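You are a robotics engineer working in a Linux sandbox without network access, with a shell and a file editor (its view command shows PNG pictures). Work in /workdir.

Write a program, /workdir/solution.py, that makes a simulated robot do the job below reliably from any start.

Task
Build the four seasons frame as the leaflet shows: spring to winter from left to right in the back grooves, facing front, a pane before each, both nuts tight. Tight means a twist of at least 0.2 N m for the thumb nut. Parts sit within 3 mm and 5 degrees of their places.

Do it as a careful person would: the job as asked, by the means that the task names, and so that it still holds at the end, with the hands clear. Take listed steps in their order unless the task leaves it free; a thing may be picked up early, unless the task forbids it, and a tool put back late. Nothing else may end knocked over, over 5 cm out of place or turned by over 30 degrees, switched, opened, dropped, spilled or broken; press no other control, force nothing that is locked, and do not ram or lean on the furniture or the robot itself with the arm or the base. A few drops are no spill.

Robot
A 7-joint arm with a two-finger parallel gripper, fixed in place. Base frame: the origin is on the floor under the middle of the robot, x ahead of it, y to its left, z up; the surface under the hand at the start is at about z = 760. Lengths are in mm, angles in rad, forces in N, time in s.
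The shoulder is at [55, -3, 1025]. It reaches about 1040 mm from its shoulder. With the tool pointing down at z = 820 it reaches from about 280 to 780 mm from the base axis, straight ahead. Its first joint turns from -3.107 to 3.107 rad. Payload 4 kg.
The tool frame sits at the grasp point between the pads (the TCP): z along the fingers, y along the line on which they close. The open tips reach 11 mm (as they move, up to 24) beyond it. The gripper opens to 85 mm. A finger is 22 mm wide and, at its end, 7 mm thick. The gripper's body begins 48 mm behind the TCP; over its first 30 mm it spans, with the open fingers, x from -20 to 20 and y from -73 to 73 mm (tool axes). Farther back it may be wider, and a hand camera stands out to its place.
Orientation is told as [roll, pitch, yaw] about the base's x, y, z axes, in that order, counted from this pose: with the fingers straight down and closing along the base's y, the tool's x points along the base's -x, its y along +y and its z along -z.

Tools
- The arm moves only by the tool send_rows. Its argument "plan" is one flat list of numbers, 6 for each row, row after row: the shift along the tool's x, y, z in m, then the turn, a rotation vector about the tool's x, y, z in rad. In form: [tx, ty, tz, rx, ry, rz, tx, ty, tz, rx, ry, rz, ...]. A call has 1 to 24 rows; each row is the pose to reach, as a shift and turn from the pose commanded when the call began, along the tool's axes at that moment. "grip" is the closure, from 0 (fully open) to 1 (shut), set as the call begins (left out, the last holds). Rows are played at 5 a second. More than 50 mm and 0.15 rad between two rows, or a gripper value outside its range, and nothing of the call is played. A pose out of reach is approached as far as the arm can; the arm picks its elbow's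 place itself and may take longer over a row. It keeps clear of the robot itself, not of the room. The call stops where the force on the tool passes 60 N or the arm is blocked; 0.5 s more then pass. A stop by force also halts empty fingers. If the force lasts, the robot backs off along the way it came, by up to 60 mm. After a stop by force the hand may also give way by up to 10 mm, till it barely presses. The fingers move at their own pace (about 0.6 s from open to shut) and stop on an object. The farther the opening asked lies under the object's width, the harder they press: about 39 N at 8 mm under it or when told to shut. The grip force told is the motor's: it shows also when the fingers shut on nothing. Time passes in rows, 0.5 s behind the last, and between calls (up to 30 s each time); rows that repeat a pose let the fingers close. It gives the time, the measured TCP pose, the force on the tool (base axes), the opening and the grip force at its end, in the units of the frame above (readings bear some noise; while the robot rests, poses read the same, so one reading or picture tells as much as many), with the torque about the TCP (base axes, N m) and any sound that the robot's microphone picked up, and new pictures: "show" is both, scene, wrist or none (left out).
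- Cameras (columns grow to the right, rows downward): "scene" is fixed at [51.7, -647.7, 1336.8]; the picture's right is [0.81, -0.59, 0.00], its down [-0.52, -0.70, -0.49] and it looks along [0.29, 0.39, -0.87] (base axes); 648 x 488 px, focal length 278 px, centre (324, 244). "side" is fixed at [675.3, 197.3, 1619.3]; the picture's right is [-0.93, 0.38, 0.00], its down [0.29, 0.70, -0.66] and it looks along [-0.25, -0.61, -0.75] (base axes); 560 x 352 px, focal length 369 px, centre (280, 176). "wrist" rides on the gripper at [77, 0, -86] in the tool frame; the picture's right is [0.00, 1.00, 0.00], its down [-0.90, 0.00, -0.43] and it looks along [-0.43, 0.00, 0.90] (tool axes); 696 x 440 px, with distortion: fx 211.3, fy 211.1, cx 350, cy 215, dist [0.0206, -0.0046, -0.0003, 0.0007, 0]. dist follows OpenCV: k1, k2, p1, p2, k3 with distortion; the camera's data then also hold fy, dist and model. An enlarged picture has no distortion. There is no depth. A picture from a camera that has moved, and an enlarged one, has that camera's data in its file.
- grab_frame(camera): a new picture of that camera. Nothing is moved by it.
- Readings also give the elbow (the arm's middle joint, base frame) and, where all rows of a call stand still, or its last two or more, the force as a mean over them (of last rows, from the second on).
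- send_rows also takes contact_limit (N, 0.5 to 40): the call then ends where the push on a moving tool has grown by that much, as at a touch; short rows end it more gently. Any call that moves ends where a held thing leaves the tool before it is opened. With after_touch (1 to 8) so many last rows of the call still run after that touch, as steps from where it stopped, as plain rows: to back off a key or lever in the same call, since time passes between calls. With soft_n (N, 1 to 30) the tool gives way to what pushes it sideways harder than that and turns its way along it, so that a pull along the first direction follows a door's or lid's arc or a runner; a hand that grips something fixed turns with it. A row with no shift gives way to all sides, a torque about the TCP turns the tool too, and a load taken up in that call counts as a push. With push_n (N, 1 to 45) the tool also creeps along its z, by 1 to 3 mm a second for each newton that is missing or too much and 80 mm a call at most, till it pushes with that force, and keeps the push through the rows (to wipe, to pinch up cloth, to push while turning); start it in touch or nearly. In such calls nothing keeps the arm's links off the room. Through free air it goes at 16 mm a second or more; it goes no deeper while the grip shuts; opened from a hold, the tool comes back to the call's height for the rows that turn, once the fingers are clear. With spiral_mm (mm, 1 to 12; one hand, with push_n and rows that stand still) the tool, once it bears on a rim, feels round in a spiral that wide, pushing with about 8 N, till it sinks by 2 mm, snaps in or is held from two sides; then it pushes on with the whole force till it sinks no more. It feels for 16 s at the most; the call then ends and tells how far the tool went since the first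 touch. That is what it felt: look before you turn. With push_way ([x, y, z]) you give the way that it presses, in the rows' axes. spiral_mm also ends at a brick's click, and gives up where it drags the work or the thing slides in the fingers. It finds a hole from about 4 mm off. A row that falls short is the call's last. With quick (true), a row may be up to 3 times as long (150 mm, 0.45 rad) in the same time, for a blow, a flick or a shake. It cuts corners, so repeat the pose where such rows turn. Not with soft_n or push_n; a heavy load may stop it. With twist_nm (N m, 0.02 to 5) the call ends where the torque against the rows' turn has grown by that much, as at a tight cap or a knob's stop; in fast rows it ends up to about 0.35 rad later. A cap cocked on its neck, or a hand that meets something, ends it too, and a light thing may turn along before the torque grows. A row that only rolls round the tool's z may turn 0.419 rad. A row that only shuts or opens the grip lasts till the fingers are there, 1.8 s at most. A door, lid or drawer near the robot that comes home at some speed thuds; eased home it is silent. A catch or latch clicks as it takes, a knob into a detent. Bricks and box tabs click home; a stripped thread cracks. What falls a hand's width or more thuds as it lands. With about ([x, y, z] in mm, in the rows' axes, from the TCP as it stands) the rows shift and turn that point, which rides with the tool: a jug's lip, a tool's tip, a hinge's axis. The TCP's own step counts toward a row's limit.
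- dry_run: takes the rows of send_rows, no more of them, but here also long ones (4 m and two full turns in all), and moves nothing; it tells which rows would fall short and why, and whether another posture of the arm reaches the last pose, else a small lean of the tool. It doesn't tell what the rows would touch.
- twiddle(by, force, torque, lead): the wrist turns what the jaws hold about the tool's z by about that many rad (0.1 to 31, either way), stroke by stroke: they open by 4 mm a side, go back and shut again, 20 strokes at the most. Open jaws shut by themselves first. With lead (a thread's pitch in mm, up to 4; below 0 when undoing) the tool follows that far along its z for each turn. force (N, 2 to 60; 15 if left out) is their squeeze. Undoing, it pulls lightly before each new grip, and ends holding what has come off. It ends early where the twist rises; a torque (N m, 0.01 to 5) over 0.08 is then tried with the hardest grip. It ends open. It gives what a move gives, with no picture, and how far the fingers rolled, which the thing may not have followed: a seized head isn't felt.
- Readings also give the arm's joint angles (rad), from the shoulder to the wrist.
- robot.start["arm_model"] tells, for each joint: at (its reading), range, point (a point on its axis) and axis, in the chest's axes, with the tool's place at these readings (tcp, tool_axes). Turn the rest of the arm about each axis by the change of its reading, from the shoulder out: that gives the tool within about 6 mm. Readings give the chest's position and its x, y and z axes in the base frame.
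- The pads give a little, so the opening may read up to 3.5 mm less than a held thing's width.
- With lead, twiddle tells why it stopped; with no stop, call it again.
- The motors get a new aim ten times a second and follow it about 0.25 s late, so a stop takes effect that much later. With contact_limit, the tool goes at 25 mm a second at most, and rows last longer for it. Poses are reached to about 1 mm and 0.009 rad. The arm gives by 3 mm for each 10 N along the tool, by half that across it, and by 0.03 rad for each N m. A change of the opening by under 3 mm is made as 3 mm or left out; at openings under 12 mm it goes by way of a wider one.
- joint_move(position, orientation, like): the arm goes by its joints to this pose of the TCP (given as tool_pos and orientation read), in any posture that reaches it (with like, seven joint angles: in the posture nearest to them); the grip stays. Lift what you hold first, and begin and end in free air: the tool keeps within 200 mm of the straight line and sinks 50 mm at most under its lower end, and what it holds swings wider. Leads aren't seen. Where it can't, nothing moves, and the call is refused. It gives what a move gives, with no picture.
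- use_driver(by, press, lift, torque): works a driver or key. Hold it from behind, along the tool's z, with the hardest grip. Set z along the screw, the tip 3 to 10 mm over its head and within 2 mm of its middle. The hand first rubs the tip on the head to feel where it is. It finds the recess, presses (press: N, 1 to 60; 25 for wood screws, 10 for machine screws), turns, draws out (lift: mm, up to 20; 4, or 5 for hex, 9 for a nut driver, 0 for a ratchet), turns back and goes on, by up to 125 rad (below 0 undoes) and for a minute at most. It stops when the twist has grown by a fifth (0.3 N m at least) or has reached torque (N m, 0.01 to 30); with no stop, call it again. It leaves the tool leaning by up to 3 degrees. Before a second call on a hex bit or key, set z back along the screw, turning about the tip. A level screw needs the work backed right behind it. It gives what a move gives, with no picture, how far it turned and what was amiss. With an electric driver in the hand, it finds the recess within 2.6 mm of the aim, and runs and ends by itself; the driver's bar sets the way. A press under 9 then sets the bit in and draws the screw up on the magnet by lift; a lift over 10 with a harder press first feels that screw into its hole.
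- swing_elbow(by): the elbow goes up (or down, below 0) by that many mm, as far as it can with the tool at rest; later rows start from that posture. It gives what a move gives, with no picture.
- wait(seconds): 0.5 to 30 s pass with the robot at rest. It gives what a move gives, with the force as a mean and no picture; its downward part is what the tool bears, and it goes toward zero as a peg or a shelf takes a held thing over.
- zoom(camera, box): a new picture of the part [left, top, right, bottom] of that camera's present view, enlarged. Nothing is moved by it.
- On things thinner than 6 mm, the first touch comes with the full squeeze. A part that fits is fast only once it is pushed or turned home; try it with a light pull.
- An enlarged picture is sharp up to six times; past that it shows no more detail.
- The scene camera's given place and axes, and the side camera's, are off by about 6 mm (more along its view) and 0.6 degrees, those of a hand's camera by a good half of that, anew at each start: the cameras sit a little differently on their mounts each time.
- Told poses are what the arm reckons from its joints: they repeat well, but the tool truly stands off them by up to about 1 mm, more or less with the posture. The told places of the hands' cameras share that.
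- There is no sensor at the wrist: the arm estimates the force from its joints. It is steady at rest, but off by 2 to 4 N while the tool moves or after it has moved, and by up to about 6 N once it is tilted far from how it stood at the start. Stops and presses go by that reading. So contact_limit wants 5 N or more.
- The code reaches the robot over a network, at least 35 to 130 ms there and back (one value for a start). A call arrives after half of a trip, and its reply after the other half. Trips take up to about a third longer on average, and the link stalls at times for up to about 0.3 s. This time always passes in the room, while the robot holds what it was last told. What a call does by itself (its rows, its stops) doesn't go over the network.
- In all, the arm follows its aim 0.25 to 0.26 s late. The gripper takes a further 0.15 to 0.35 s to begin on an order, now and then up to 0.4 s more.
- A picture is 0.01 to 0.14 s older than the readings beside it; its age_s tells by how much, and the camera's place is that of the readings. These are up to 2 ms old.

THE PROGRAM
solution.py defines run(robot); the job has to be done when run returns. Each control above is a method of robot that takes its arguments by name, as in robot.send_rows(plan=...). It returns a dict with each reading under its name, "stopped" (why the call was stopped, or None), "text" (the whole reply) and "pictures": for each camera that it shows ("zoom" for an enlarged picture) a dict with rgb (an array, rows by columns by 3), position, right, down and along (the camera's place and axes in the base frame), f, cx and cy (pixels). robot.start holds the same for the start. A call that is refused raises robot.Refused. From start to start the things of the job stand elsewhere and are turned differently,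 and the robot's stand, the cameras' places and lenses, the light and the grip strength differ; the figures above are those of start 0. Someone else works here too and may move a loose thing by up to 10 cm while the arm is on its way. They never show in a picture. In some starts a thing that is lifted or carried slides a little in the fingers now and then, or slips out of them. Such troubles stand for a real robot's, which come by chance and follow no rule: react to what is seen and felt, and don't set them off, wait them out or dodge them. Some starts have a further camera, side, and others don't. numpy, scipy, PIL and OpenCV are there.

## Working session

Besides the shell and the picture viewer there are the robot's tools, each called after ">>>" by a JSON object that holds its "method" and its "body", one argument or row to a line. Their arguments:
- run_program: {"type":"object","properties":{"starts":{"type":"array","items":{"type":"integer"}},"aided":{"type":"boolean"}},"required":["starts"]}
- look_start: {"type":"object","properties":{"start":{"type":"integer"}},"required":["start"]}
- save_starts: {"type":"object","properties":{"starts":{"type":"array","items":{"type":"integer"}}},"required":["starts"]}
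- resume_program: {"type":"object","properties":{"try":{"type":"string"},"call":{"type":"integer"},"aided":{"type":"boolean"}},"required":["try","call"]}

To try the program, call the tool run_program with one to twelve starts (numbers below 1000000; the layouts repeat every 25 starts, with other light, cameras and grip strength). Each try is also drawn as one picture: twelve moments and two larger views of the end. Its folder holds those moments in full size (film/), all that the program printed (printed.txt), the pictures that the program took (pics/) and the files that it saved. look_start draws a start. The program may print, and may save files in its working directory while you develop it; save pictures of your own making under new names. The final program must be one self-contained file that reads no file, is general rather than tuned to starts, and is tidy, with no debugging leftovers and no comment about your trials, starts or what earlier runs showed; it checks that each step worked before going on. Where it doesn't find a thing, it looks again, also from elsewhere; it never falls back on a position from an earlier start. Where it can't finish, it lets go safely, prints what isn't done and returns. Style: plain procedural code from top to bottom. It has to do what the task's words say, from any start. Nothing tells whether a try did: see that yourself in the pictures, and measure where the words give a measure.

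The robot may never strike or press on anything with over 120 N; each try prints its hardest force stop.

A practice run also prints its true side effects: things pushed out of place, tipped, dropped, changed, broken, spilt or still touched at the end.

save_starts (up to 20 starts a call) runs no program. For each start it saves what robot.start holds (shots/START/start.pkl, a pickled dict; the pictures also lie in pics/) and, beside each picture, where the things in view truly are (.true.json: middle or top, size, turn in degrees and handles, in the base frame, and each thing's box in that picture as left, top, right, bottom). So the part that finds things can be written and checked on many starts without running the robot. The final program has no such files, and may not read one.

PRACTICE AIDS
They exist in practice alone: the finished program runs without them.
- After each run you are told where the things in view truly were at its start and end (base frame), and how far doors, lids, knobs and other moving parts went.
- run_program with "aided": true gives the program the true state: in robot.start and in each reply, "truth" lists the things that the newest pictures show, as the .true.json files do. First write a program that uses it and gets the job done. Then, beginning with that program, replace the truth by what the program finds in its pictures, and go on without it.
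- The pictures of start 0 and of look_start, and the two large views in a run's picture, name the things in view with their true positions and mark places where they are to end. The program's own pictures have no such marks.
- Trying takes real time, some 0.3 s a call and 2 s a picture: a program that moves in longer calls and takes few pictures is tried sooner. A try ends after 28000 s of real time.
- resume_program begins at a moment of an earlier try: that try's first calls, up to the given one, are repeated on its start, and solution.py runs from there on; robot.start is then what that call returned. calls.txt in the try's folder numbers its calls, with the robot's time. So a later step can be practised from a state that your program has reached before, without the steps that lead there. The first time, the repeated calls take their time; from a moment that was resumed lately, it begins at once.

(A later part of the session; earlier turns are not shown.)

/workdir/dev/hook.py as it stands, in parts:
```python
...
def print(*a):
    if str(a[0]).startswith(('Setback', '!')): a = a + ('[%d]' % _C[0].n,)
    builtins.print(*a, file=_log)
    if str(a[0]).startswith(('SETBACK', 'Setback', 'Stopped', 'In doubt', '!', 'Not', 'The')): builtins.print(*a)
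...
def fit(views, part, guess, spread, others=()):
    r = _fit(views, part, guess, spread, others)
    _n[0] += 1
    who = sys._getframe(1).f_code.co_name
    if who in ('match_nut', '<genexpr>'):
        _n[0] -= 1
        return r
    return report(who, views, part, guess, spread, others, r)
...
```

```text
In doubt: a picture does not look quite in its place.
In doubt: a pane does not look quite in its place.
In doubt: a pane does not look quite in its place.
In doubt: a pane does not look quite in its place.
The frame is built and both nuts are tight.

start 110: the program ran to its end; ended at 974 s after 661 calls; force stops 0; side effects: none; picture: runs/021_start110/film.png
truly, at the start (base frame, mm): frame post middle [248.0, -561.0, 821.0], turned -126.0 degrees; frame post middle [303.0, -600.0, 821.0], turned -126.0 degrees; frame post middle [358.0, -640.0, 821.0], turned -126.0 degrees; spring picture middle [622.0, -242.0, 811.0], turned -137.0 degrees; clear pane middle [601.0, -80.0, 811.0], turned -137.0 degrees; summer picture middle [532.0, -146.0, 811.0], turned -137.0 degrees; clear pane middle [647.0, -128.0, 811.0], turned -137.0 degrees; autumn picture middle [668.0, -290.0, 811.0], turned -137.0 degrees; clear pane middle [692.0, -176.0, 811.0], turned -137.0 degrees; winter picture middle [577.0, -194.0, 811.0], turned -137.0 degrees; clear pane middle [737.0, -224.0, 811.0], turned -137.0 degrees; top rail middle [208.0, -668.0, 781.0], turned -36.0 degrees; thumb nut middle [176.0, -496.0, 774.0], turned -54.0 degrees; thumb nut middle [130.0, -529.0, 774.0], turned 129.0 degrees; frame base middle [435.0, -400.0, 824.0], turned -135.0 degrees; picture board middle [635.0, -186.0, 772.0], turned -137.0 degrees
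truly, at the end (base frame, mm): frame post middle [480.0, -355.0, 817.0], turned -135.0 degrees; frame post middle [435.0, -399.0, 817.0], turned -135.0 degrees; frame post middle [390.0, -444.0, 817.0], turned -135.0 degrees; spring picture middle [506.0, -336.0, 823.0], turned -135.0 degrees; clear pane middle [364.0, -464.0, 823.0], turned -135.0 degrees; summer picture middle [461.0, -381.0, 823.0], turned -135.0 degrees; clear pane middle [410.0, -418.0, 823.0], turned -135.0 degrees; autumn picture middle [416.0, -425.0, 823.0], turned -135.0 degrees; clear pane middle [549.0, -362.0, 774.0], turned 147.0 degrees; winter picture middle [371.0, -470.0, 823.0], turned -135.0 degrees; clear pane middle [499.0, -329.0, 823.0], turned -135.0 degrees; top rail middle [436.0, -399.0, 873.0], turned 45.0 degrees; thumb nut middle [344.0, -490.0, 890.0], turned -112.0 degrees; thumb nut middle [526.0, -309.0, 890.0], turned 44.0 degrees; frame base middle [435.0, -400.0, 824.0], turned -135.0 degrees; picture board middle [635.0, -186.0, 772.0], turned -137.0 degrees
! drop 5 picture 0.5 [160]
Setback: a picture slipped out of the fingers [162]
! drop 9 pane 0.9 [322]
Setback: a pane slipped out of the fingers [324]
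Setback: a pane lies where the hand can't take it [345]
Setback: a pane lies where the hand can't take it [366]
Setback: a pane lies where the hand can't take it [387]
Setback: a pane lies where the hand can't take it [408]
Setback: a pane lies where the hand can't take it [429]
Setback: a pane lies where the hand can't take it [450]
Setback: a pane lies where the hand can't take it [471]
Setback: a pane lies where the hand can't take it [492]
! gave up a pane could not be fitted [501]
! drop 12 nut 0.5 [576]
Setback: a nut slipped out of the fingers [578]
In doubt: a picture does not look quite in its place.
In doubt: a picture does not look quite in its place.
In doubt: a picture does not look quite in its place.
In doubt: a pane does not look quite in its place.
In doubt: a pane does not look quite in its place.
In doubt: a pane does not look quite in its place.
In doubt: a pane does not look quite in its place.
The frame is built and both nuts are tight.

start 114: the program ran to its end; ended at 579 s after 363 calls; force stops 0; side effects: none; picture: runs/021_start114/film.png
truly, at the start (base frame, mm): frame post middle [144.0, -636.0, 821.0], turned -121.0 degrees; frame post middle [202.0, -671.0, 821.0], turned -121.0 degrees; frame post middle [261.0, -706.0, 821.0], turned -121.0 degrees; spring picture middle [524.0, -322.0, 811.0], turned -137.0 degrees; clear pane middle [504.0, -160.0, 811.0], turned -137.0 degrees; summer picture middle [434.0, -225.0, 811.0], turned -137.0 degrees; clear pane middle [549.0, -208.0, 811.0], turned -137.0 degrees; autumn picture middle [569.0, -370.0, 811.0], turned -137.0 degrees; clear pane middle [594.0, -256.0, 811.0], turned -137.0 degrees; winter picture middle [479.0, -273.0, 811.0], turned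 -137.0 degrees; clear pane middle [639.0, -304.0, 811.0], turned -137.0 degrees; top rail middle [113.0, -746.0, 781.0], turned -31.0 degrees; thumb nut middle [85.0, -583.0, 774.0], turned -121.0 degrees; thumb nut middle [53.0, -636.0, 774.0], turned -121.0 degrees; picture board middle [537.0, -265.0, 772.0], turned -137.0 degrees; water jug middle [856.0, -191.0, 865.0], turned 65.0 degrees
truly, at the end (base frame, mm): frame post middle [414.0, -319.0, 776.0], turned 100.0 degrees; frame post middle [202.0, -671.0, 821.0], turned -121.0 degrees; frame post middle [260.0, -706.0, 821.0], turned -121.0 degrees; spring picture middle [524.0, -322.0, 811.0], turned -137.0 degrees; clear pane middle [504.0, -160.0, 811.0], turned -137.0 degrees; summer picture middle [434.0, -225.0, 811.0], turned -137.0 degrees; clear pane middle [549.0, -208.0, 811.0], turned -137.0 degrees; autumn picture middle [569.0, -370.0, 811.0], turned -137.0 degrees; clear pane middle [594.0, -256.0, 811.0], turned -137.0 degrees; winter picture middle [479.0, -273.0, 811.0], turned -137.0 degrees; clear pane middle [639.0, -304.0, 811.0], turned -137.0 degrees; top rail middle [113.0, -746.0, 781.0], turned -31.0 degrees; thumb nut middle [85.0, -583.0, 774.0], turned -121.0 degrees; thumb nut middle [53.0, -636.0, 774.0], turned -121.0 degrees; frame base middle [364.0, -470.0, 824.0], turned -135.0 degrees; picture board middle [537.0, -265.0, 772.0], turned -137.0 degrees
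! drop 0 post 0.5 [29]
Setback: a post slipped out of the fingers [31]
Setback: the arm did not reach its pose [110]
Setback: the arm did not reach its pose [150]
Setback: the arm did not reach its pose [190]
Setback: the arm did not reach its pose [230]
Setback: the arm did not reach its pose [270]
Setback: the arm did not reach its pose [310]
Setback: the arm did not reach its pose [350]
! gave up a post could not be fitted [359]
Stopped: a post could not be fitted
Not done: post, post, post, picture, picture, picture, picture, pane, pane, pane, pane, rail, nut, nut

start 220: the program ran to its end; ended at 1205 s after 804 calls; force stops 0; side effects: none; picture: runs/021_start220/film.png
truly, at the start (base frame, mm): frame post middle [329.0, -461.0, 821.0], turned -131.0 degrees; frame post middle [380.0, -506.0, 821.0], turned -131.0 degrees; frame post middle [431.0, -551.0, 821.0], turned -131.0 degrees; spring picture middle [698.0, -205.0, 811.0], turned -135.0 degrees; clear pane middle [672.0, -44.0, 811.0], turned -135.0 degrees; summer picture middle [605.0, -112.0, 811.0], turned -135.0 degrees; clear pane middle [719.0, -91.0, 811.0], turned -135.0 degrees; autumn picture middle [745.0, -252.0, 811.0], turned -135.0 degrees; clear pane middle [766.0, -137.0, 811.0], turned -135.0 degrees; winter picture middle [651.0, -159.0, 811.0], turned -135.0 degrees; clear pane middle [813.0, -184.0, 811.0], turned -135.0 degrees; top rail middle [279.0, -564.0, 781.0], turned -41.0 degrees; thumb nut middle [268.0, -405.0, 774.0], turned -146.0 degrees; thumb nut middle [240.0, -445.0, 774.0], turned -131.0 degrees; frame base middle [506.0, -329.0, 824.0], turned -135.0 degrees; picture board middle [709.0, -149.0, 772.0], turned -135.0 degrees
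truly, at the end (base frame, mm): frame post middle [550.0, -284.0, 817.0], turned -135.0 degrees; frame post middle [505.0, -329.0, 817.0], turned -135.0 degrees; frame post middle [461.0, -374.0, 817.0], turned -134.0 degrees; spring picture middle [584.0, -81.0, 769.0], turned -44.0 degrees; clear pane middle [625.0, -205.0, 775.0], turned -128.0 degrees; summer picture middle [531.0, -311.0, 823.0], turned -135.0 degrees; clear pane middle [479.0, -347.0, 823.0], turned -135.0 degrees; autumn picture middle [541.0, -313.0, 823.0], turned -135.0 degrees; clear pane middle [524.0, -303.0, 823.0], turned -135.0 degrees; winter picture middle [442.0, -400.0, 823.0], turned -135.0 degrees; clear pane middle [570.0, -258.0, 823.0], turned -135.0 degrees; top rail middle [505.0, -329.0, 873.0], turned -135.0 degrees; thumb nut middle [268.0, -405.0, 774.0], turned -146.0 degrees; thumb nut middle [240.0, -445.0, 774.0], turned -131.0 degrees; frame post board middle [315.0, -522.0, 772.0], turned -131.0 degrees
! drop 0 post 0.9 [29]
Setback: a post slipped out of the fingers [31]
! drop 4 picture 0.4 [164]
Setback: a picture slipped out of the fingers [166]
Setback: a picture slipped out of the fingers [245]
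Setback: a picture lies where the hand can't take it [266]
Setback: a picture lies where the hand can't take it [341]
Setback: a picture lies where the hand can't take it [362]
Setback: a picture lies where the hand can't take it [383]
Setback: a picture lies where the hand can't take it [404]
Setback: a picture lies where the hand can't take it [425]
Setback: a picture lies where the hand can't take it [458]
! gave up a picture could not be fitted [467]
! drop 7 pane 0.4 [476]
Setback: a pane slipped out of the fingers [478]
Setback: a pane lies where the hand can't take it [500]
Setback: a pane lies where the hand can't take it [521]
Setback: a pane lies where the hand can't take it [542]
Setback: a pane lies where the hand can't take it [563]
Setback: a pane lies where the hand can't take it [585]
Setback: a pane lies where the hand can't take it [607]
Setback: a pane lies where the hand can't take it [628]
Setback: a pane lies where the hand can't take it [649]
! gave up a pane could not be fitted [658]
! drop 11 rail 1.0 [759]
Setback: a rail slipped out of the fingers [761]
! gave up the base was not found [800]
Stopped: the base was not found
Not done: picture, pane, rail, nut, nut

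start 217: the program ran to its end; ended at 169 s after 108 calls; force stops 0; side effects: none; picture: runs/021_start217/film.png
truly, at the start (base frame, mm): frame post middle [243.0, -624.0, 821.0], turned -137.0 degrees; frame post middle [289.0, -674.0, 821.0], turned -137.0 degrees; frame post middle [335.0, -724.0, 821.0], turned -137.0 degrees; spring picture middle [620.0, -342.0, 811.0], turned -134.0 degrees; clear pane middle [593.0, -181.0, 811.0], turned -134.0 degrees; summer picture middle [525.0, -250.0, 811.0], turned -134.0 degrees; clear pane middle [640.0, -227.0, 811.0], turned -134.0 degrees; autumn picture middle [667.0, -388.0, 811.0], turned -134.0 degrees; clear pane middle [687.0, -274.0, 811.0], turned -134.0 degrees; winter picture middle [573.0, -296.0, 811.0], turned -134.0 degrees; clear pane middle [734.0, -320.0, 811.0], turned -134.0 degrees; top rail middle [182.0, -721.0, 781.0], turned -47.0 degrees; thumb nut middle [210.0, -566.0, 774.0], turned -160.0 degrees; thumb nut middle [155.0, -599.0, 774.0], turned -137.0 degrees; frame base middle [435.0, -470.0, 824.0], turned -135.0 degrees; picture board middle [630.0, -285.0, 772.0], turned -134.0 degrees
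truly, at the end (base frame, mm): frame post middle [417.0, -410.0, 780.0], turned 135.0 degrees; frame post middle [289.0, -674.0, 821.0], turned -137.0 degrees; frame post middle [335.0, -724.0, 821.0], turned -137.0 degrees; spring picture middle [620.0, -342.0, 811.0], turned -134.0 degrees; clear pane middle [593.0, -181.0, 811.0], turned -134.0 degrees; summer picture middle [525.0, -250.0, 811.0], turned -134.0 degrees; clear pane middle [640.0, -227.0, 811.0], turned -134.0 degrees; autumn picture middle [667.0, -388.0, 811.0], turned -134.0 degrees; clear pane middle [687.0, -274.0, 811.0], turned -134.0 degrees; winter picture middle [573.0, -296.0, 811.0], turned -134.0 degrees; clear pane middle [734.0, -320.0, 811.0], turned -134.0 degrees; top rail middle [182.0, -721.0, 781.0], turned -47.0 degrees; thumb nut middle [210.0, -566.0, 774.0], turned -160.0 degrees; thumb nut middle [155.0, -599.0, 774.0], turned -137.0 degrees; frame base middle [435.0, -470.0, 824.0], turned -135.0 degrees; picture board middle [630.0, -285.0, 772.0], turned -134.0 degrees
Setback: a post slipped out of the fingers [29]
Setback: the arm did not reach its pose [64]
Setback while letting go: the arm did not reach its pose [68]
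Setback while letting go: the arm did not reach its pose [74]
Setback while letting go: the arm did not reach its pose [80]
Setback while letting go: the arm did not reach its pose [86]
! gave up the arm did not reach its pose [87]
Stopped: the arm did not reach its pose
Not done: post, post, post, picture, picture, picture, picture, pane, pane, pane, pane, rail, nut, nut

start 221: the program ran to its end; ended at 648 s after 458 calls; force stops 0; side effects: none; picture: runs/021_start221/film.png
truly, at the start (base frame, mm): frame post middle [187.0, -619.0, 821.0], turned -132.0 degrees; frame post middle [238.0, -665.0, 821.0], turned -132.0 degrees; frame post middle [289.0, -710.0, 821.0], turned -132.0 degrees; spring picture middle [526.0, -317.0, 811.0], turned -136.0 degrees; clear pane middle [504.0, -155.0, 811.0], turned -136.0 degrees; summer picture middle [435.0, -222.0, 811.0], turned -136.0 degrees; clear pane middle [550.0, -203.0, 811.0], turned -136.0 degrees; autumn picture middle [572.0, -365.0, 811.0], turned -136.0 degrees; clear pane middle [595.0, -250.0, 811.0], turned -136.0 degrees; winter picture middle [481.0, -270.0, 811.0], turned -136.0 degrees; clear pane middle [641.0, -298.0, 811.0], turned -136.0 degrees; top rail middle [137.0, -721.0, 781.0], turned -42.0 degrees; thumb nut middle [139.0, -556.0, 774.0], turned -132.0 degrees; thumb nut middle [79.0, -604.0, 774.0], turned -46.0 degrees; picture board middle [539.0, -261.0, 772.0], turned -136.0 degrees; frame base middle [364.0, -470.0, 824.0], turned -135.0 degrees
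truly, at the end (base frame, mm): frame post middle [409.0, -425.0, 817.0], turned -136.0 degrees; frame post middle [365.0, -470.0, 817.0], turned -134.0 degrees; frame post middle [320.0, -515.0, 817.0], turned -135.0 degrees; spring picture middle [435.0, -407.0, 823.0], turned -135.0 degrees; clear pane middle [294.0, -534.0, 823.0], turned -135.0 degrees; summer picture middle [390.0, -451.0, 823.0], turned -135.0 degrees; clear pane middle [339.0, -490.0, 823.0], turned -135.0 degrees; autumn picture middle [346.0, -496.0, 823.0], turned -135.0 degrees; clear pane middle [383.0, -444.0, 823.0], turned -135.0 degrees; winter picture middle [301.0, -541.0, 823.0], turned -135.0 degrees; clear pane middle [428.0, -399.0, 823.0], turned -135.0 degrees; top rail middle [365.0, -470.0, 873.0], turned -135.0 degrees; thumb nut middle [456.0, -379.0, 890.0], turned -79.0 degrees; thumb nut middle [273.0, -561.0, 890.0], turned -99.0 degrees; frame base middle [364.0, -470.0, 824.0], turned -135.0 degrees; picture board middle [538.0, -260.0, 772.0], turned -136.0 degrees
! drop 13 nut 0.4 [367]
Setback: a nut slipped out of the fingers [369]
In doubt: a picture does not look quite in its place.
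In doubt: a picture does not look quite in its place.
In doubt: a picture does not look quite in its place.
In doubt: a picture does not look quite in its place.
In doubt: a pane does not look quite in its place.
In doubt: a pane does not look quite in its place.
In doubt: a pane does not look quite in its place.
In doubt: a pane does not look quite in its place.
The frame is built and both nuts are tight.

start 223: the program ran to its end; ended at 948 s after 625 calls; force stops 0; side effects: none; picture: runs/021_start223/film.png
truly, at the start (base frame, mm): frame post middle [285.0, -449.0, 821.0], turned -137.0 degrees; frame post middle [331.0, -499.0, 821.0], turned -137.0 degrees; frame post middle [377.0, -549.0, 821.0], turned -137.0 degrees; spring picture middle [657.0, -176.0, 811.0], turned -134.0 degrees; clear pane middle [629.0, -15.0, 811.0], turned -134.0 degrees; summer picture middle [562.0, -84.0, 811.0], turned -134.0 degrees; clear pane middle [676.0, -61.0, 811.0], turned -134.0 degrees; autumn picture middle [705.0, -222.0, 811.0], turned -134.0 degrees; clear pane middle [724.0, -107.0, 811.0], turned -134.0 degrees; winter picture middle [610.0, -130.0, 811.0], turned -134.0 degrees; clear pane middle [771.0, -153.0, 811.0], turned -134.0 degrees; top rail middle [224.0, -545.0, 781.0], turned -47.0 degrees; thumb nut middle [239.0, -361.0, 774.0], turned -138.0 degrees; thumb nut middle [209.0, -409.0, 774.0], turned 23.0 degrees; frame base middle [470.0, -294.0, 824.0], turned -135.0 degrees; picture board middle [667.0, -119.0, 772.0], turned -134.0 degrees
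truly, at the end (base frame, mm): frame post middle [515.0, -249.0, 817.0], turned -135.0 degrees; frame post middle [470.0, -294.0, 817.0], turned -136.0 degrees; frame post middle [425.0, -338.0, 817.0], turned -135.0 degrees; spring picture middle [540.0, -230.0, 823.0], turned -135.0 degrees; clear pane middle [399.0, -358.0, 823.0], turned -136.0 degrees; summer picture middle [496.0, -275.0, 823.0], turned -135.0 degrees; clear pane middle [445.0, -312.0, 823.0], turned -135.0 degrees; autumn picture middle [451.0, -319.0, 823.0], turned -135.0 degrees; clear pane middle [489.0, -268.0, 823.0], turned -135.0 degrees; winter picture middle [406.0, -365.0, 823.0], turned -136.0 degrees; clear pane middle [534.0, -223.0, 823.0], turned 45.0 degrees; top rail middle [470.0, -294.0, 873.0], turned -135.0 degrees; thumb nut middle [561.0, -203.0, 890.0], turned 153.0 degrees; thumb nut middle [379.0, -385.0, 890.0], turned -75.0 degrees; frame base middle [470.0, -294.0, 824.0], turned -135.0 degrees; picture board middle [667.0, -119.0, 772.0], turned -134.0 degrees
! drop 1 post 0.1 [54]
Setback: a post slipped out of the fingers [56]
Setback: a pane slipped out of the fingers [291]
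! drop 10 pane 0.2 [370]
Setback: a pane slipped out of the fingers [372]
! drop 11 rail 0.0 [456]
Setback: a rail slipped out of the fingers [458]
Setback: a nut slipped out of the fingers [507]
In doubt: a picture does not look quite in its place.
In doubt: a picture does not look quite in its place.
In doubt: a picture does not look quite in its place.
In doubt: a picture does not look quite in its place.
In doubt: a pane does not look quite in its place.
In doubt: a pane does not look quite in its place.
In doubt: a pane does not look quite in its place.
In doubt: a pane does not look quite in its place.
The frame is built and both nuts are tight.

start 218: the program ran to its end; ended at 1216 s after 742 calls; force stops 0; side effects: none; picture: runs/021_start218/film.png
truly, at the start (base frame, mm): frame post middle [110.0, -594.0, 821.0], turned -133.0 degrees; frame post middle [160.0, -640.0, 821.0], turned -133.0 degrees; frame post middle [210.0, -686.0, 821.0], turned -133.0 degrees; spring picture middle [513.0, -312.0, 811.0], turned -135.0 degrees; clear pane middle [488.0, -151.0, 811.0], turned -135.0 degrees; summer picture middle [420.0, -218.0, 811.0], turned -135.0 degrees; clear pane middle [535.0, -197.0, 811.0], turned -135.0 degrees; autumn picture middle [560.0, -359.0, 811.0], turned -135.0 degrees; clear pane middle [581.0, -244.0, 811.0], turned -135.0 degrees; winter picture middle [467.0, -265.0, 811.0], turned -135.0 degrees; clear pane middle [628.0, -291.0, 811.0], turned -135.0 degrees; top rail middle [58.0, -695.0, 781.0], turned -43.0 degrees; thumb nut middle [68.0, -507.0, 774.0], turned -31.0 degrees; thumb nut middle [21.0, -575.0, 774.0], turned -133.0 degrees; frame post board middle [95.0, -655.0, 772.0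], turned -133.0 degrees; frame base middle [329.0, -435.0, 824.0], turned -135.0 degrees
truly, at the end (base frame, mm): frame post middle [374.0, -390.0, 817.0], turned -136.0 degrees; frame post middle [329.0, -435.0, 817.0], turned -135.0 degrees; frame post middle [284.0, -480.0, 817.0], turned -134.0 degrees; spring picture middle [303.0, -453.0, 823.0], turned -135.0 degrees; clear pane middle [258.0, -499.0, 823.0], turned -135.0 degrees; summer picture middle [355.0, -416.0, 823.0], turned -135.0 degrees; clear pane middle [123.0, -426.0, 761.0], turned -106.0 degrees; autumn picture middle [310.0, -460.0, 823.0], turned -134.0 degrees; clear pane middle [348.0, -409.0, 823.0], turned -135.0 degrees; winter picture middle [265.0, -506.0, 823.0], turned -135.0 degrees; clear pane middle [392.0, -364.0, 823.0], turned -135.0 degrees; top rail middle [181.0, -584.0, 781.0], turned -18.0 degrees; thumb nut middle [68.0, -507.0, 774.0], turned -31.0 degrees; thumb nut middle [21.0, -575.0, 774.0], turned -133.0 degrees; frame base middle [329.0, -435.0, 824.0], turned -135.0 degrees; picture board middle [524.0, -256.0, 772.0], turned -135.0 degrees
! drop 2 post 0.0 [79]
Setback: a post slipped out of the fingers [81]
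Setback: a post slipped out of the fingers [108]
Setback: a picture slipped out of the fingers [215]
Setback: the arm did not reach its pose [245]
Setback while letting go: the arm did not reach its pose [249]
Setback while letting go: the arm did not reach its pose [251]
Setback while letting go: the arm did not reach its pose [253]
Setback while letting go: the arm did not reach its pose [255]
! gave up the arm did not reach its pose [257]
Setback: a picture slipped out of the fingers [258]
! drop 8 pane 0.0 [326]
Setback: a pane slipped out of the fingers [328]
Setback: the plate board is not where it was [371]
Setback while letting go: the plate board is not where it was [379]
Setback while letting go: the arm did not reach its pose [383]
Setback while letting go: the arm did not reach its pose [384]
Setback while letting go: the arm did not reach its pose [390]
Setback: a rail slipped out of the fingers [517]
! drop 11 rail 0.4 [545]
Setback: a rail slipped out of the fingers [547]
Setback: a rail lies where the hand can't take it [574]
Setback: a rail lies where the hand can't take it [595]
Setback: a rail lies where the hand can't take it [622]
Setback: a rail lies where the hand can't take it [650]
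Setback: a rail lies where the hand can't take it [677]
Setback: a rail lies where the hand can't take it [698]
Setback: a rail lies where the hand can't take it [725]
! gave up a rail could not be fitted [734]
Stopped: a rail could not be fitted
Not done: picture, rail, nut, nut

start 208: the program ran to its end; ended at 1066 s after 668 calls; force stops 0; side effects: none; picture: runs/021_start208/film.png
truly, at the start (base frame, mm): frame post middle [199.0, -544.0, 821.0], turned -139.0 degrees; frame post middle [245.0, -595.0, 821.0], turned -139.0 degrees; frame post middle [290.0, -646.0, 821.0], turned -139.0 degrees; spring picture middle [550.0, -255.0, 811.0], turned -130.0 degrees; clear pane middle [510.0, -97.0, 811.0], turned -130.0 degrees; summer picture middle [448.0, -171.0, 811.0], turned -130.0 degrees; clear pane middle [560.0, -139.0, 811.0], turned -130.0 degrees; autumn picture middle [600.0, -297.0, 811.0], turned -130.0 degrees; clear pane middle [611.0, -181.0, 811.0], turned -130.0 degrees; winter picture middle [499.0, -213.0, 811.0], turned -130.0 degrees; clear pane middle [662.0, -224.0, 811.0], turned -130.0 degrees; top rail middle [137.0, -640.0, 781.0], turned -49.0 degrees; thumb nut middle [159.0, -476.0, 774.0], turned -139.0 degrees; thumb nut middle [113.0, -517.0, 774.0], turned -139.0 degrees; picture board middle [556.0, -198.0, 772.0], turned -130.0 degrees; water jug middle [856.0, -120.0, 865.0], turned 65.0 degrees
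truly, at the end (base frame, mm): frame post middle [409.0, -355.0, 817.0], turned -136.0 degrees; frame post middle [364.0, -400.0, 817.0], turned -134.0 degrees; frame post middle [319.0, -445.0, 817.0], turned -135.0 degrees; spring picture middle [436.0, -336.0, 823.0], turned -135.0 degrees; clear pane middle [293.0, -464.0, 823.0], turned -134.0 degrees; summer picture middle [303.0, -337.0, 761.0], turned 135.0 degrees; clear pane middle [337.0, -419.0, 823.0], turned -135.0 degrees; autumn picture middle [345.0, -425.0, 823.0], turned -135.0 degrees; clear pane middle [384.0, -374.0, 823.0], turned -135.0 degrees; winter picture middle [300.0, -470.0, 823.0], turned -134.0 degrees; clear pane middle [428.0, -329.0, 823.0], turned -135.0 degrees; top rail middle [364.0, -400.0, 873.0], turned -135.0 degrees; thumb nut middle [455.0, -309.0, 890.0], turned 156.0 degrees; thumb nut middle [273.0, -491.0, 890.0], turned 164.0 degrees; frame base middle [364.0, -400.0, 824.0], turned -135.0 degrees; picture board middle [554.0, -197.0, 772.0], turned -130.0 degrees
! drop 3 picture 0.7 [108]
Setback: a picture slipped out of the fingers [110]
Setback: a picture did not go into a holder [163]
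Setback while letting go: a picture did not go into a holder [189]
! gave up a picture could not be fitted [400]
In doubt: a picture does not look quite in its place.
In doubt: a picture does not look quite in its place.
In doubt: a picture does not look quite in its place.
In doubt: a picture does not look quite in its place.
In doubt: a pane does not look quite in its place.
In doubt: a pane does not look quite in its place.
The frame is built and both nuts are tight.

start 204: the program ran to its end; ended at 1264 s after 895 calls; force stops 0; side effects: none; picture: runs/021_start204/film.png
truly, at the start (base frame, mm): frame post middle [179.0, -606.0, 821.0], turned -132.0 degrees; frame post middle [230.0, -651.0, 821.0], turned -132.0 degrees; frame post middle [280.0, -697.0, 821.0], turned -132.0 degrees; spring picture middle [551.0, -328.0, 811.0], turned -128.0 degrees; clear pane middle [506.0, -171.0, 811.0], turned -128.0 degrees; summer picture middle [447.0, -246.0, 811.0], turned -128.0 degrees; clear pane middle [558.0, -211.0, 811.0], turned -128.0 degrees; autumn picture middle [603.0, -368.0, 811.0], turned -128.0 degrees; clear pane middle [610.0, -252.0, 811.0], turned -128.0 degrees; winter picture middle [499.0, -287.0, 811.0], turned -128.0 degrees; clear pane middle [662.0, -293.0, 811.0], turned -128.0 degrees; top rail middle [128.0, -708.0, 781.0], turned -42.0 degrees; thumb nut middle [152.0, -539.0, 774.0], turned 10.0 degrees; thumb nut middle [89.0, -589.0, 774.0], turned -132.0 degrees; frame base middle [364.0, -470.0, 824.0], turned -135.0 degrees; frame post board middle [165.0, -667.0, 772.0], turned -132.0 degrees
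truly, at the end (base frame, mm): frame post middle [408.0, -425.0, 817.0], turned -135.0 degrees; frame post middle [364.0, -470.0, 817.0], turned -135.0 degrees; frame post middle [319.0, -514.0, 817.0], turned -135.0 degrees; spring picture middle [434.0, -406.0, 823.0], turned -135.0 degrees; clear pane middle [293.0, -533.0, 823.0], turned -135.0 degrees; summer picture middle [390.0, -451.0, 823.0], turned -136.0 degrees; clear pane middle [406.0, -405.0, 808.0], turned -131.0 degrees; autumn picture middle [430.0, -512.0, 761.0], turned 142.0 degrees; clear pane middle [383.0, -444.0, 823.0], turned -135.0 degrees; winter picture middle [300.0, -540.0, 823.0], turned -135.0 degrees; clear pane middle [427.0, -399.0, 823.0], turned -135.0 degrees; top rail middle [364.0, -469.0, 873.0], turned -135.0 degrees; thumb nut middle [455.0, -379.0, 890.0], turned -52.0 degrees; thumb nut middle [273.0, -561.0, 890.0], turned 174.0 degrees; frame base middle [364.0, -470.0, 824.0], turned -135.0 degrees; picture board middle [556.0, -270.0, 772.0], turned -128.0 degrees
! drop 6 picture 0.6 [188]
Setback: a picture slipped out of the fingers [190]
Setback: a picture lies where the hand can't take it [211]
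Setback: the fingers did not get round a picture [236]
Setback while letting go: the arm did not reach its pose [239]
Setback: a picture lies where the hand can't take it [260]
Setback: a picture lies where the hand can't take it [281]
Setback: a picture lies where the hand can't take it [302]
Setback: a picture lies where the hand can't take it [323]
Setback: a picture lies where the hand can't take it [344]
Setback: a picture lies where the hand can't take it [365]
! gave up a picture could not be fitted [374]
Setback: a pane slipped out of the fingers [383]
Setback: a pane did not go into a holder [440]
Setback while letting go: a pane did not go into a holder [468]
! drop 8 pane 0.5 [524]
Setback: a pane slipped out of the fingers [526]
Setback: a pane lies where the hand can't take it [551]
Setback: a pane lies where the hand can't take it [577]
Setback: a pane lies where the hand can't take it [603]
Setback: a pane lies where the hand can't take it [629]
Setback: a pane lies where the hand can't take it [654]
Setback: the fingers did not get round a pane [683]
Setback while letting go: the arm did not reach its pose [686]
Setback: a pane lies where the hand can't take it [712]
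Setback: a pane lies where the hand can't take it [738]
! gave up a pane could not be fitted [751]
In doubt: a picture does not look quite in its place.
In doubt: a picture does not look quite in its place.
In doubt: a picture does not look quite in its place.
In doubt: a picture does not look quite in its place.
In doubt: a pane does not look quite in its place.
In doubt: a pane does not look quite in its place.
In doubt: a pane does not look quite in its place.
In doubt: a pane does not look quite in its place.
The frame is built and both nuts are tight.
```

```bash
cd /workdir
for s in 105 114 217 218; do echo "== $s"; grep -B9 -m1 "Setback: the arm did not" runs/021_start$s/log.txt | cut -c1-230; done
```

```text
== 105
  slid t=358 [31.  -4.1 -2.3 17.4  5.8 -0.2] F [-0.1, 0.9, -0.9] w 56.0
  upright t=361 [29.5 -2.8 -2.4 -0.2  0.  -0.1] F [-4.2, -0.9, 5.2] w 56.0
  aligned t=365 [-26.7  -0.7   2.8  17.1  -5.7  -0.2] F [-1.8, 0.6, 0.3] w 56.0
  dipped t=366 [-26.6  -0.7   1.3  17.3  -5.6  -0.3] F [-3.0, 1.6, 7.5] w 56.0
  slid t=368 [-28.5  -2.1  -1.1  17.7  -6.   -0.2] F [-1.2, -2.3, 1.5] w 56.0
  upright t=370 [-27.8  -2.9  -5.7  -0.3   0.1  -0.2] F [-2.9, 2.3, 0.0] w 56.0
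  [373 s, call 240] stopped in row 7: the force on the tool changed by as much as was asked; the commanded pose now lies on the row's line, as far along as the 
  home t=373 [  0.2  -1.  -13.8  -0.2  -0.1  -0.1] F [-1.7, 1.5, 0.9] w 56.0
  [377 s, call 243] out of reach, approached as far as the arm can: row 5 (row 5: joint 6 at its end (1 is at the shoulder); short by 32.0 mm and 0.0 rad)
Setback: the arm did not reach its pose [243]
== 114
  fit035 sight_loose q=0.38 n=385 [ 363.8 -328.8  771.2] yaw 179.0 lean 83.8 d [-0.1 -0.  -0.  -0.   0.1  0. ]
  fit036 sight_assembly q=0.66 n=137 [ 363.6 -470.4  779.8] yaw -135.2 lean 0.1 d [-0.2 -0.6 -0.2  0.  -0.  -0. ]
  fit037 sight_assembly q=0.00 n=0 [ 140.9 -698.9  768. ] yaw -121.0 lean 0.0 d [ 0. -0.  0.  0.  0. -0.]
  fit038 sight_assembly q=0.53 n=584 [ 537.4 -266.   767.3] yaw -137.1 lean 0.0 d [-0.5 -0.2 -0.7  0.  -0.  -0.1]
  # 0.7 [ 421. -320.  776.]
  # 0.66 [ 413. -321.  775.]
  # 0.53 [ 417. -319.  772.]
  # 0.53 [ 416. -319.  790.]
  [181 s, call 110] out of reach, approached as far as the arm can: row 7 (row 7: joint 1 at its end (1 is at the shoulder); short by 25.0 mm and 0.035 rad)
Setback: the arm did not reach its pose [110]
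== 217
  # plan 24 88 -2.0 13.7
  # regrasp 24 tool z [ 0.24  0.   -0.97] rest [[0.0, 0.0, 1.0], [-90.0, -78.0, -20.0]] [-0.48  0.84 -0.26]
  # joints [-0.69  0.79 -0.03  0.69  0.27  1.68  1.48] [-0.67  0.8   0.    0.67  0.24  1.7   1.49]
  gripped t=94 [-35.1   0.4  30.6  80.1  80.2  61.5] F [0.7, 1.5, 1.6] w 24.0
  # refused it found no way there; nothing moved [-1.28  0.36  0.    2.37  1.16 -1.12 -0.39]
  # refused it found no way there; nothing moved [-0.69  0.8  -0.01  0.67  0.25  1.69  1.49]
  fit026 set_down q=0.68 n=220 [-36.2  -0.2  29.8] yaw 90.1 lean 99.2 d [-0.2 -1.1 -0.8 -5.8  0.1 -0. ]
  # truth ('frame post', array([-0.1, -1.1,  1.6]), 165.0, 6)
  [106 s, call 64] out of reach, approached as far as the arm can: row 1 (row 1: joint 6, 7 at its end (1 is at the shoulder); short by 4.0 mm and 0.017 rad)
Setback: the arm did not reach its pose [64]
== 218
  # likeness [0.   0.   0.   0.22]
  # found picture ('spring picture', array([0.3, 0. , 0.6]), -135.0, 90)
  # plan 56.0 101 7.8 4.9
  # regrasp 56.0 tool z [-0.01  0.71 -0.7 ] rest [[0.0, 0.0, 1.0], [-217.9, -88.4, -12.0]] [ 0.   -0.71 -0.71]
  # joints [-0.46  0.06 -0.04  2.11  0.88  0.33  2.03] [-0.42  0.07  0.    2.1   0.88  0.33  2.02]
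  gripped t=369 [ -30.2    0.1   43.6 -101.   100.8  -41.9] F [-1.0, 0.0, 1.0] w 56.0
  # refused it found no way there; nothing moved [-0.62  0.93  0.    0.67 -0.16  2.32  2.92]
  # refused it found no way there; nothing moved [-0.64  0.07 -0.22  2.1   0.91  0.34  2.  ]
  [377 s, call 245] out of reach, approached as far as the arm can: row 12 (row 12: joint 6 at its end (1 is at the shoulder); short by 1.0 mm and 0.105 rad)
Setback: the arm did not reach its pose [245]
```

```bash
cd /workdir && python3 - <<'EOF'
import re,glob,cv2,numpy as np
ims=[]
for s in (109,110,220,218,204):
    L=open('runs/021_start%d/log.txt'%s).read().split('\n'); last=None; seen=[]
    for i,l in enumerate(L):
        m=re.match(r'\s+fit(\d+) (sight_loose|sight_stored)',l)
        if m: last=(m[1],l)
        if 'lies where' in l:
            pos=np.array(re.search(r'\[(.*?)\]',last[1])[1].split(),float)
            if all(np.linalg.norm(pos-p)>90 for p in seen):
                seen.append(pos); print(s,l[9:20],last[1][2:95],[x[10:90] for x in L[i-4:i] if '# found' in x])
                f=glob.glob('runs/021_start%d/fit%s_*.jpg'%(s,last[0])); im=cv2.imread(sorted(f)[0]); cv2.putText(im,'%d %s'%(s,last[0]),(6,30),0,1,(0,255,255),2); ims.append(im)
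ims+=[ims[0]*0]*(-len(ims)%3)
cv2.imwrite('/tmp/a.png',cv2.resize(np.vstack([np.hstack(ims[i:i+3]) for i in range(0,len(ims),3)]),None,fx=.75,fy=.75,interpolation=cv2.INTER_AREA))
EOF
```

```text
109 a picture l fit041 sight_loose q=0.48 n=232 [ 505.  -133.1  781. ] yaw 140.1 lean 89.9 d [-0.   0.1 -0.   ["picture ('summer picture', array([-0.3,  0.4,  0.4]), 140.0, 90)"]
109 a picture l fit258 sight_loose q=0.62 n=212 [ 316.  -341.9  761.6] yaw -47.8 lean 90.4 d [-0.3 -0.1  0.   ["picture ('autumn picture', array([ 0. , -0.9, -0.1]), 132.0, 90)"]
110 a pane lies fit084 sight_loose q=0.54 n=260 [ 526.  -397.2  769.7] yaw 148.2 lean 85.0 d [-0.1 -0.1 -0.   ["pane ('clear pane', array([ 0.1, -0.4, -0.8]), 148.0, 94)"]
220 a picture l fit076 sight_loose q=0.66 n=137 [ 541.1 -312.3  779.8] yaw -134.6 lean 0.5 d [-0. -0. -0.  0. ["picture ('autumn picture', array([-0.6, -0.1, -0. ]), -135.0, 0)"]
220 a picture l fit097 sight_loose q=0.55 n=156 [614.9 -50.  768.9] yaw -44.5 lean 89.8 d [ 0.1 -0.1 -0.  -0. ["picture ('spring picture', array([ 0.3, -0.6, -0.7]), -44.0, 90)"]
220 a pane lies fit171 sight_loose q=0.57 n=171 [ 591.1 -178.6  773.4] yaw -128.0 lean 89.7 d [ 0.   0.1 -0.  ["pane ('clear pane', array([ 1.1, -0.5,  0.5]), -128.0, 90)"]
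218 a rail lies fit171 sight_loose q=0.49 n=263 [ 182.5 -579.3  779.7] yaw 161.4 lean 84.4 d [ 0. -0.  0.  0. ["rail ('top rail', array([-0. , -0.2,  0.2]), -18.0, 96)"]
204 a picture l fit056 sight_loose q=0.65 n=166 [ 456.1 -477.8  760.1] yaw 141.7 lean 89.9 d [-0.  -0.2  0.1  ["picture ('autumn picture', array([-0.7,  0.6,  0. ]), 142.0, 90)"]
```

View /tmp/a.png

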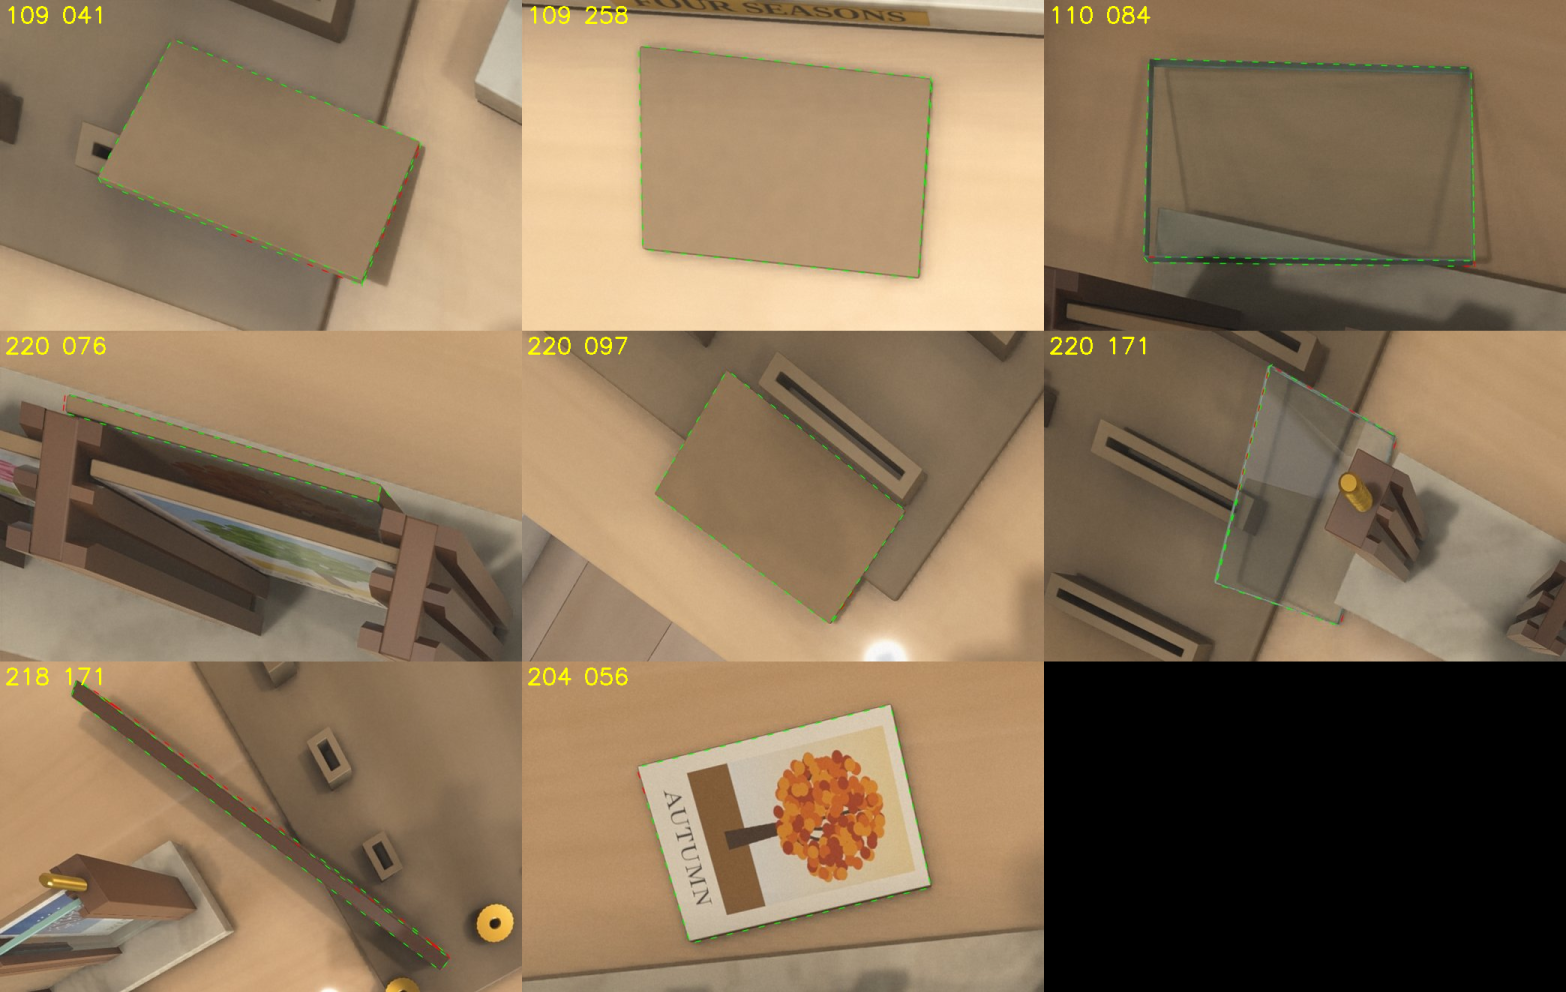

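```bash
cd /workdir
grep -B22 -m1 "Setback: a picture did not go into a h" runs/021_start208/log.txt | grep -v "^  \[" | cut -c1-150; echo; grep -A60 "letting go: a picture did not" runs/021_start208/log.txt | grep "regrasp\|found\|likeness\|down\|home" | cut -c1-150;  grep "regrasp\|likeness" runs/021_start208/log.txt | tail -8 | cut -c1-150
```

```text
  # found picture ('summer picture', array([-0.7,  1. ,  0. ]), -133.0, 2)
  # plan 56.0 88 -5.5 0.0
  # plan 3 4 4.4 2.2
  # regrasp 56.0 tool z [ 0.   -0.03 -1.  ] rest [[0.0, 0.0, 1.0], [-221.0, -102.6, -12.0]] [-0.  0. -1.]
  # joints [-0.7   0.41  0.15  1.32 -0.06  1.44 -3.04] [-0.81  0.42  0.    1.31  0.    1.44 -3.09]
  gripped t=214 [  -0.5   -0.4   79.2 -127.4  127.1    0.1] F [-1.6, 0.4, 0.3] w 56.1
  # joints [-0.42  0.28  0.    1.52 -0.    1.35  2.87] [-0.43  0.27  0.    1.52  0.    1.35  2.87]
  fit044 set_down q=0.66 n=173 [-1.5 -0.  81.6] yaw -89.8 lean 179.8 d [ 0.   1.1 -2.4 -0.2 -0.1 -0.2]
  # truth ('summer picture', array([-0.1, -0. ,  2.5]), -130.0, 0)
  fit045 sight_assembly q=0.51 n=81 [ 555.1 -197.3  767.7] yaw -129.7 lean 0.0 d [-0.3  0.2 -0.3  0.  -0.   0.1]
  aligned t=241 [ 26.9   0.5   2.5 -17.1   5.7   0.2] F [-1.0, 2.7, -0.2] w 56.1
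  dipped t=242 [ 26.9   0.5  -2.1 -17.1   5.7   0.2] F [-3.3, 2.4, 0.8] w 56.1
  slid t=244 [ 30.3   4.8  -2.2 -17.    5.7   0.2] F [-1.0, 2.3, -0.3] w 56.1
  upright t=246 [28.   3.  -2.4  0.2 -0.1  0.2] F [0.0, -0.9, 5.0] w 56.1
  aligned t=250 [-26.6   0.3   3.5 -17.2  -5.9   0.1] F [-1.1, 1.4, -0.8] w 56.1
  dipped t=251 [-26.5  -0.   -2.  -17.4  -5.9   0.1] F [-2.6, 1.3, 1.0] w 56.1
  slid t=253 [-30.7   4.5  -2.  -17.4  -5.9   0.1] F [-2.8, 2.6, 0.2] w 56.1
  upright t=256 [-28.7   2.6  -2.3   0.5   0.1   0.1] F [1.5, 1.7, 8.8] w 56.1
  aligned t=260 [ 26.9   0.6   3.3 -17.1   5.8  -0.1] F [1.3, 1.6, 0.0] w 56.1
  dipped t=261 [ 26.7   0.4  -2.7 -17.1   5.8  -0.1] F [-0.4, 0.9, 0.2] w 56.1
  slid t=262 [ 30.8   4.1  -2.6 -17.1   5.8  -0.1] F [1.3, 2.2, -0.5] w 56.1
  upright t=265 [28.7  3.3 -2.6  0.4 -0.1 -0.2] F [-2.3, -3.0, 8.7] w 56.1
Setback: a picture did not go into a holder [163]

  fit048 set_down q=0.77 n=178 [-1.5  0.2 81.6] yaw -89.9 lean 179.9 d [-0.1 -0.1 -0.1 -0.   0.  -0. ]
  down t=328 [ 0.2  0.4 -2.6  0.1 -0.1 -0.1] F [-1.5, 0.2, 3.3] w 56.1
  # likeness [0.95 0.   0.   0.13]
  # found picture ('summer picture', array([0.6, 0.2, 0.8]), -136.0, 72)
  # regrasp 56.0 tool z [ 0.    0.31 -0.95] rest [[1.0, -0.0, 0.0], [-43.0, -88.0, -18.5]] [-0. -0. -1.]
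  fit060 set_down q=0.50 n=122 [-43.4   0.3  19.1] yaw 90.0 lean 89.5 d [ 0.3  1.9 -0.2 -0.3  0.   0. ]
  down t=403 [-0.3  0.8  0.1 -0.2  0.   0. ] F [-1.8, 0.3, 1.4] w 56.1
  # likeness [0.94 0.   0.   0.1 ]
  # found picture ('summer picture', array([-0.3,  0.6,  0.4]), 135.0, 90)
  # regrasp 56.0 tool z [ 0. -0. -1.] rest [[1.0, -0.0, 0.0], [-43.0, -88.0, -18.5]] [ 0. -0. -1.]
  fit062 set_down q=0.71 n=122 [42.3 -0.1 20.5] yaw -90.1 lean 89.7 d [ 0.1  2.1  0.8 -0.4 -0.1  0. ]
  down t=446 [-0.3  2.2 -0.1 -0.3 -0.1  0. ] F [-0.5, 1.9, 5.5] w 56.1
  # likeness [0.94 0.   0.   0.1 ]
  # found picture ('summer picture', array([-0.6,  0.7, -0.3]), 135.0, 90)
  # regrasp 56.0 tool z [ 0.   -0.01 -1.  ] rest [[1.0, -0.0, 0.0], [-43.0, -88.0, -18.5]] [ 0. -0. -1.]
  fit064 set_down q=0.74 n=122 [43.  -0.1 20.4] yaw -90.0 lean 89.8 d [ 0.1  2.  -0.1 -0.3  0.   0.1]
  down t=490 [-0.7  2.  -0.2 -0.2 -0.1  0.1] F [-2.0, 0.9, 4.4] w 56.1
  # likeness [0.94 0.   0.   0.09]
  # regrasp 56.0 tool z [ 0. -0. -1.] rest [[1.0, -0.0, 0.0], [-43.0, -88.0, -18.5]] [ 0. -0. -1.]
  # likeness [0.94 0.   0.   0.09]
  # regrasp 56.0 tool z [ 0. -0. -1.] rest [[1.0, -0.0, 0.0], [-43.0, -88.0, -18.5]] [ 0. -0. -1.]
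  # likeness [0.94 0.   0.   0.1 ]
  # regrasp 56.0 tool z [ 0.  0. -1.] rest [[1.0, -0.0, 0.0], [-43.0, -88.0, -18.5]] [ 0. -0. -1.]
  # likeness [0.93 0.   0.   0.1 ]
  # regrasp 56.0 tool z [ 0.  0. -1.] rest [[1.0, -0.0, 0.0], [-43.0, -88.0, -18.5]] [ 0. -0. -1.]
```

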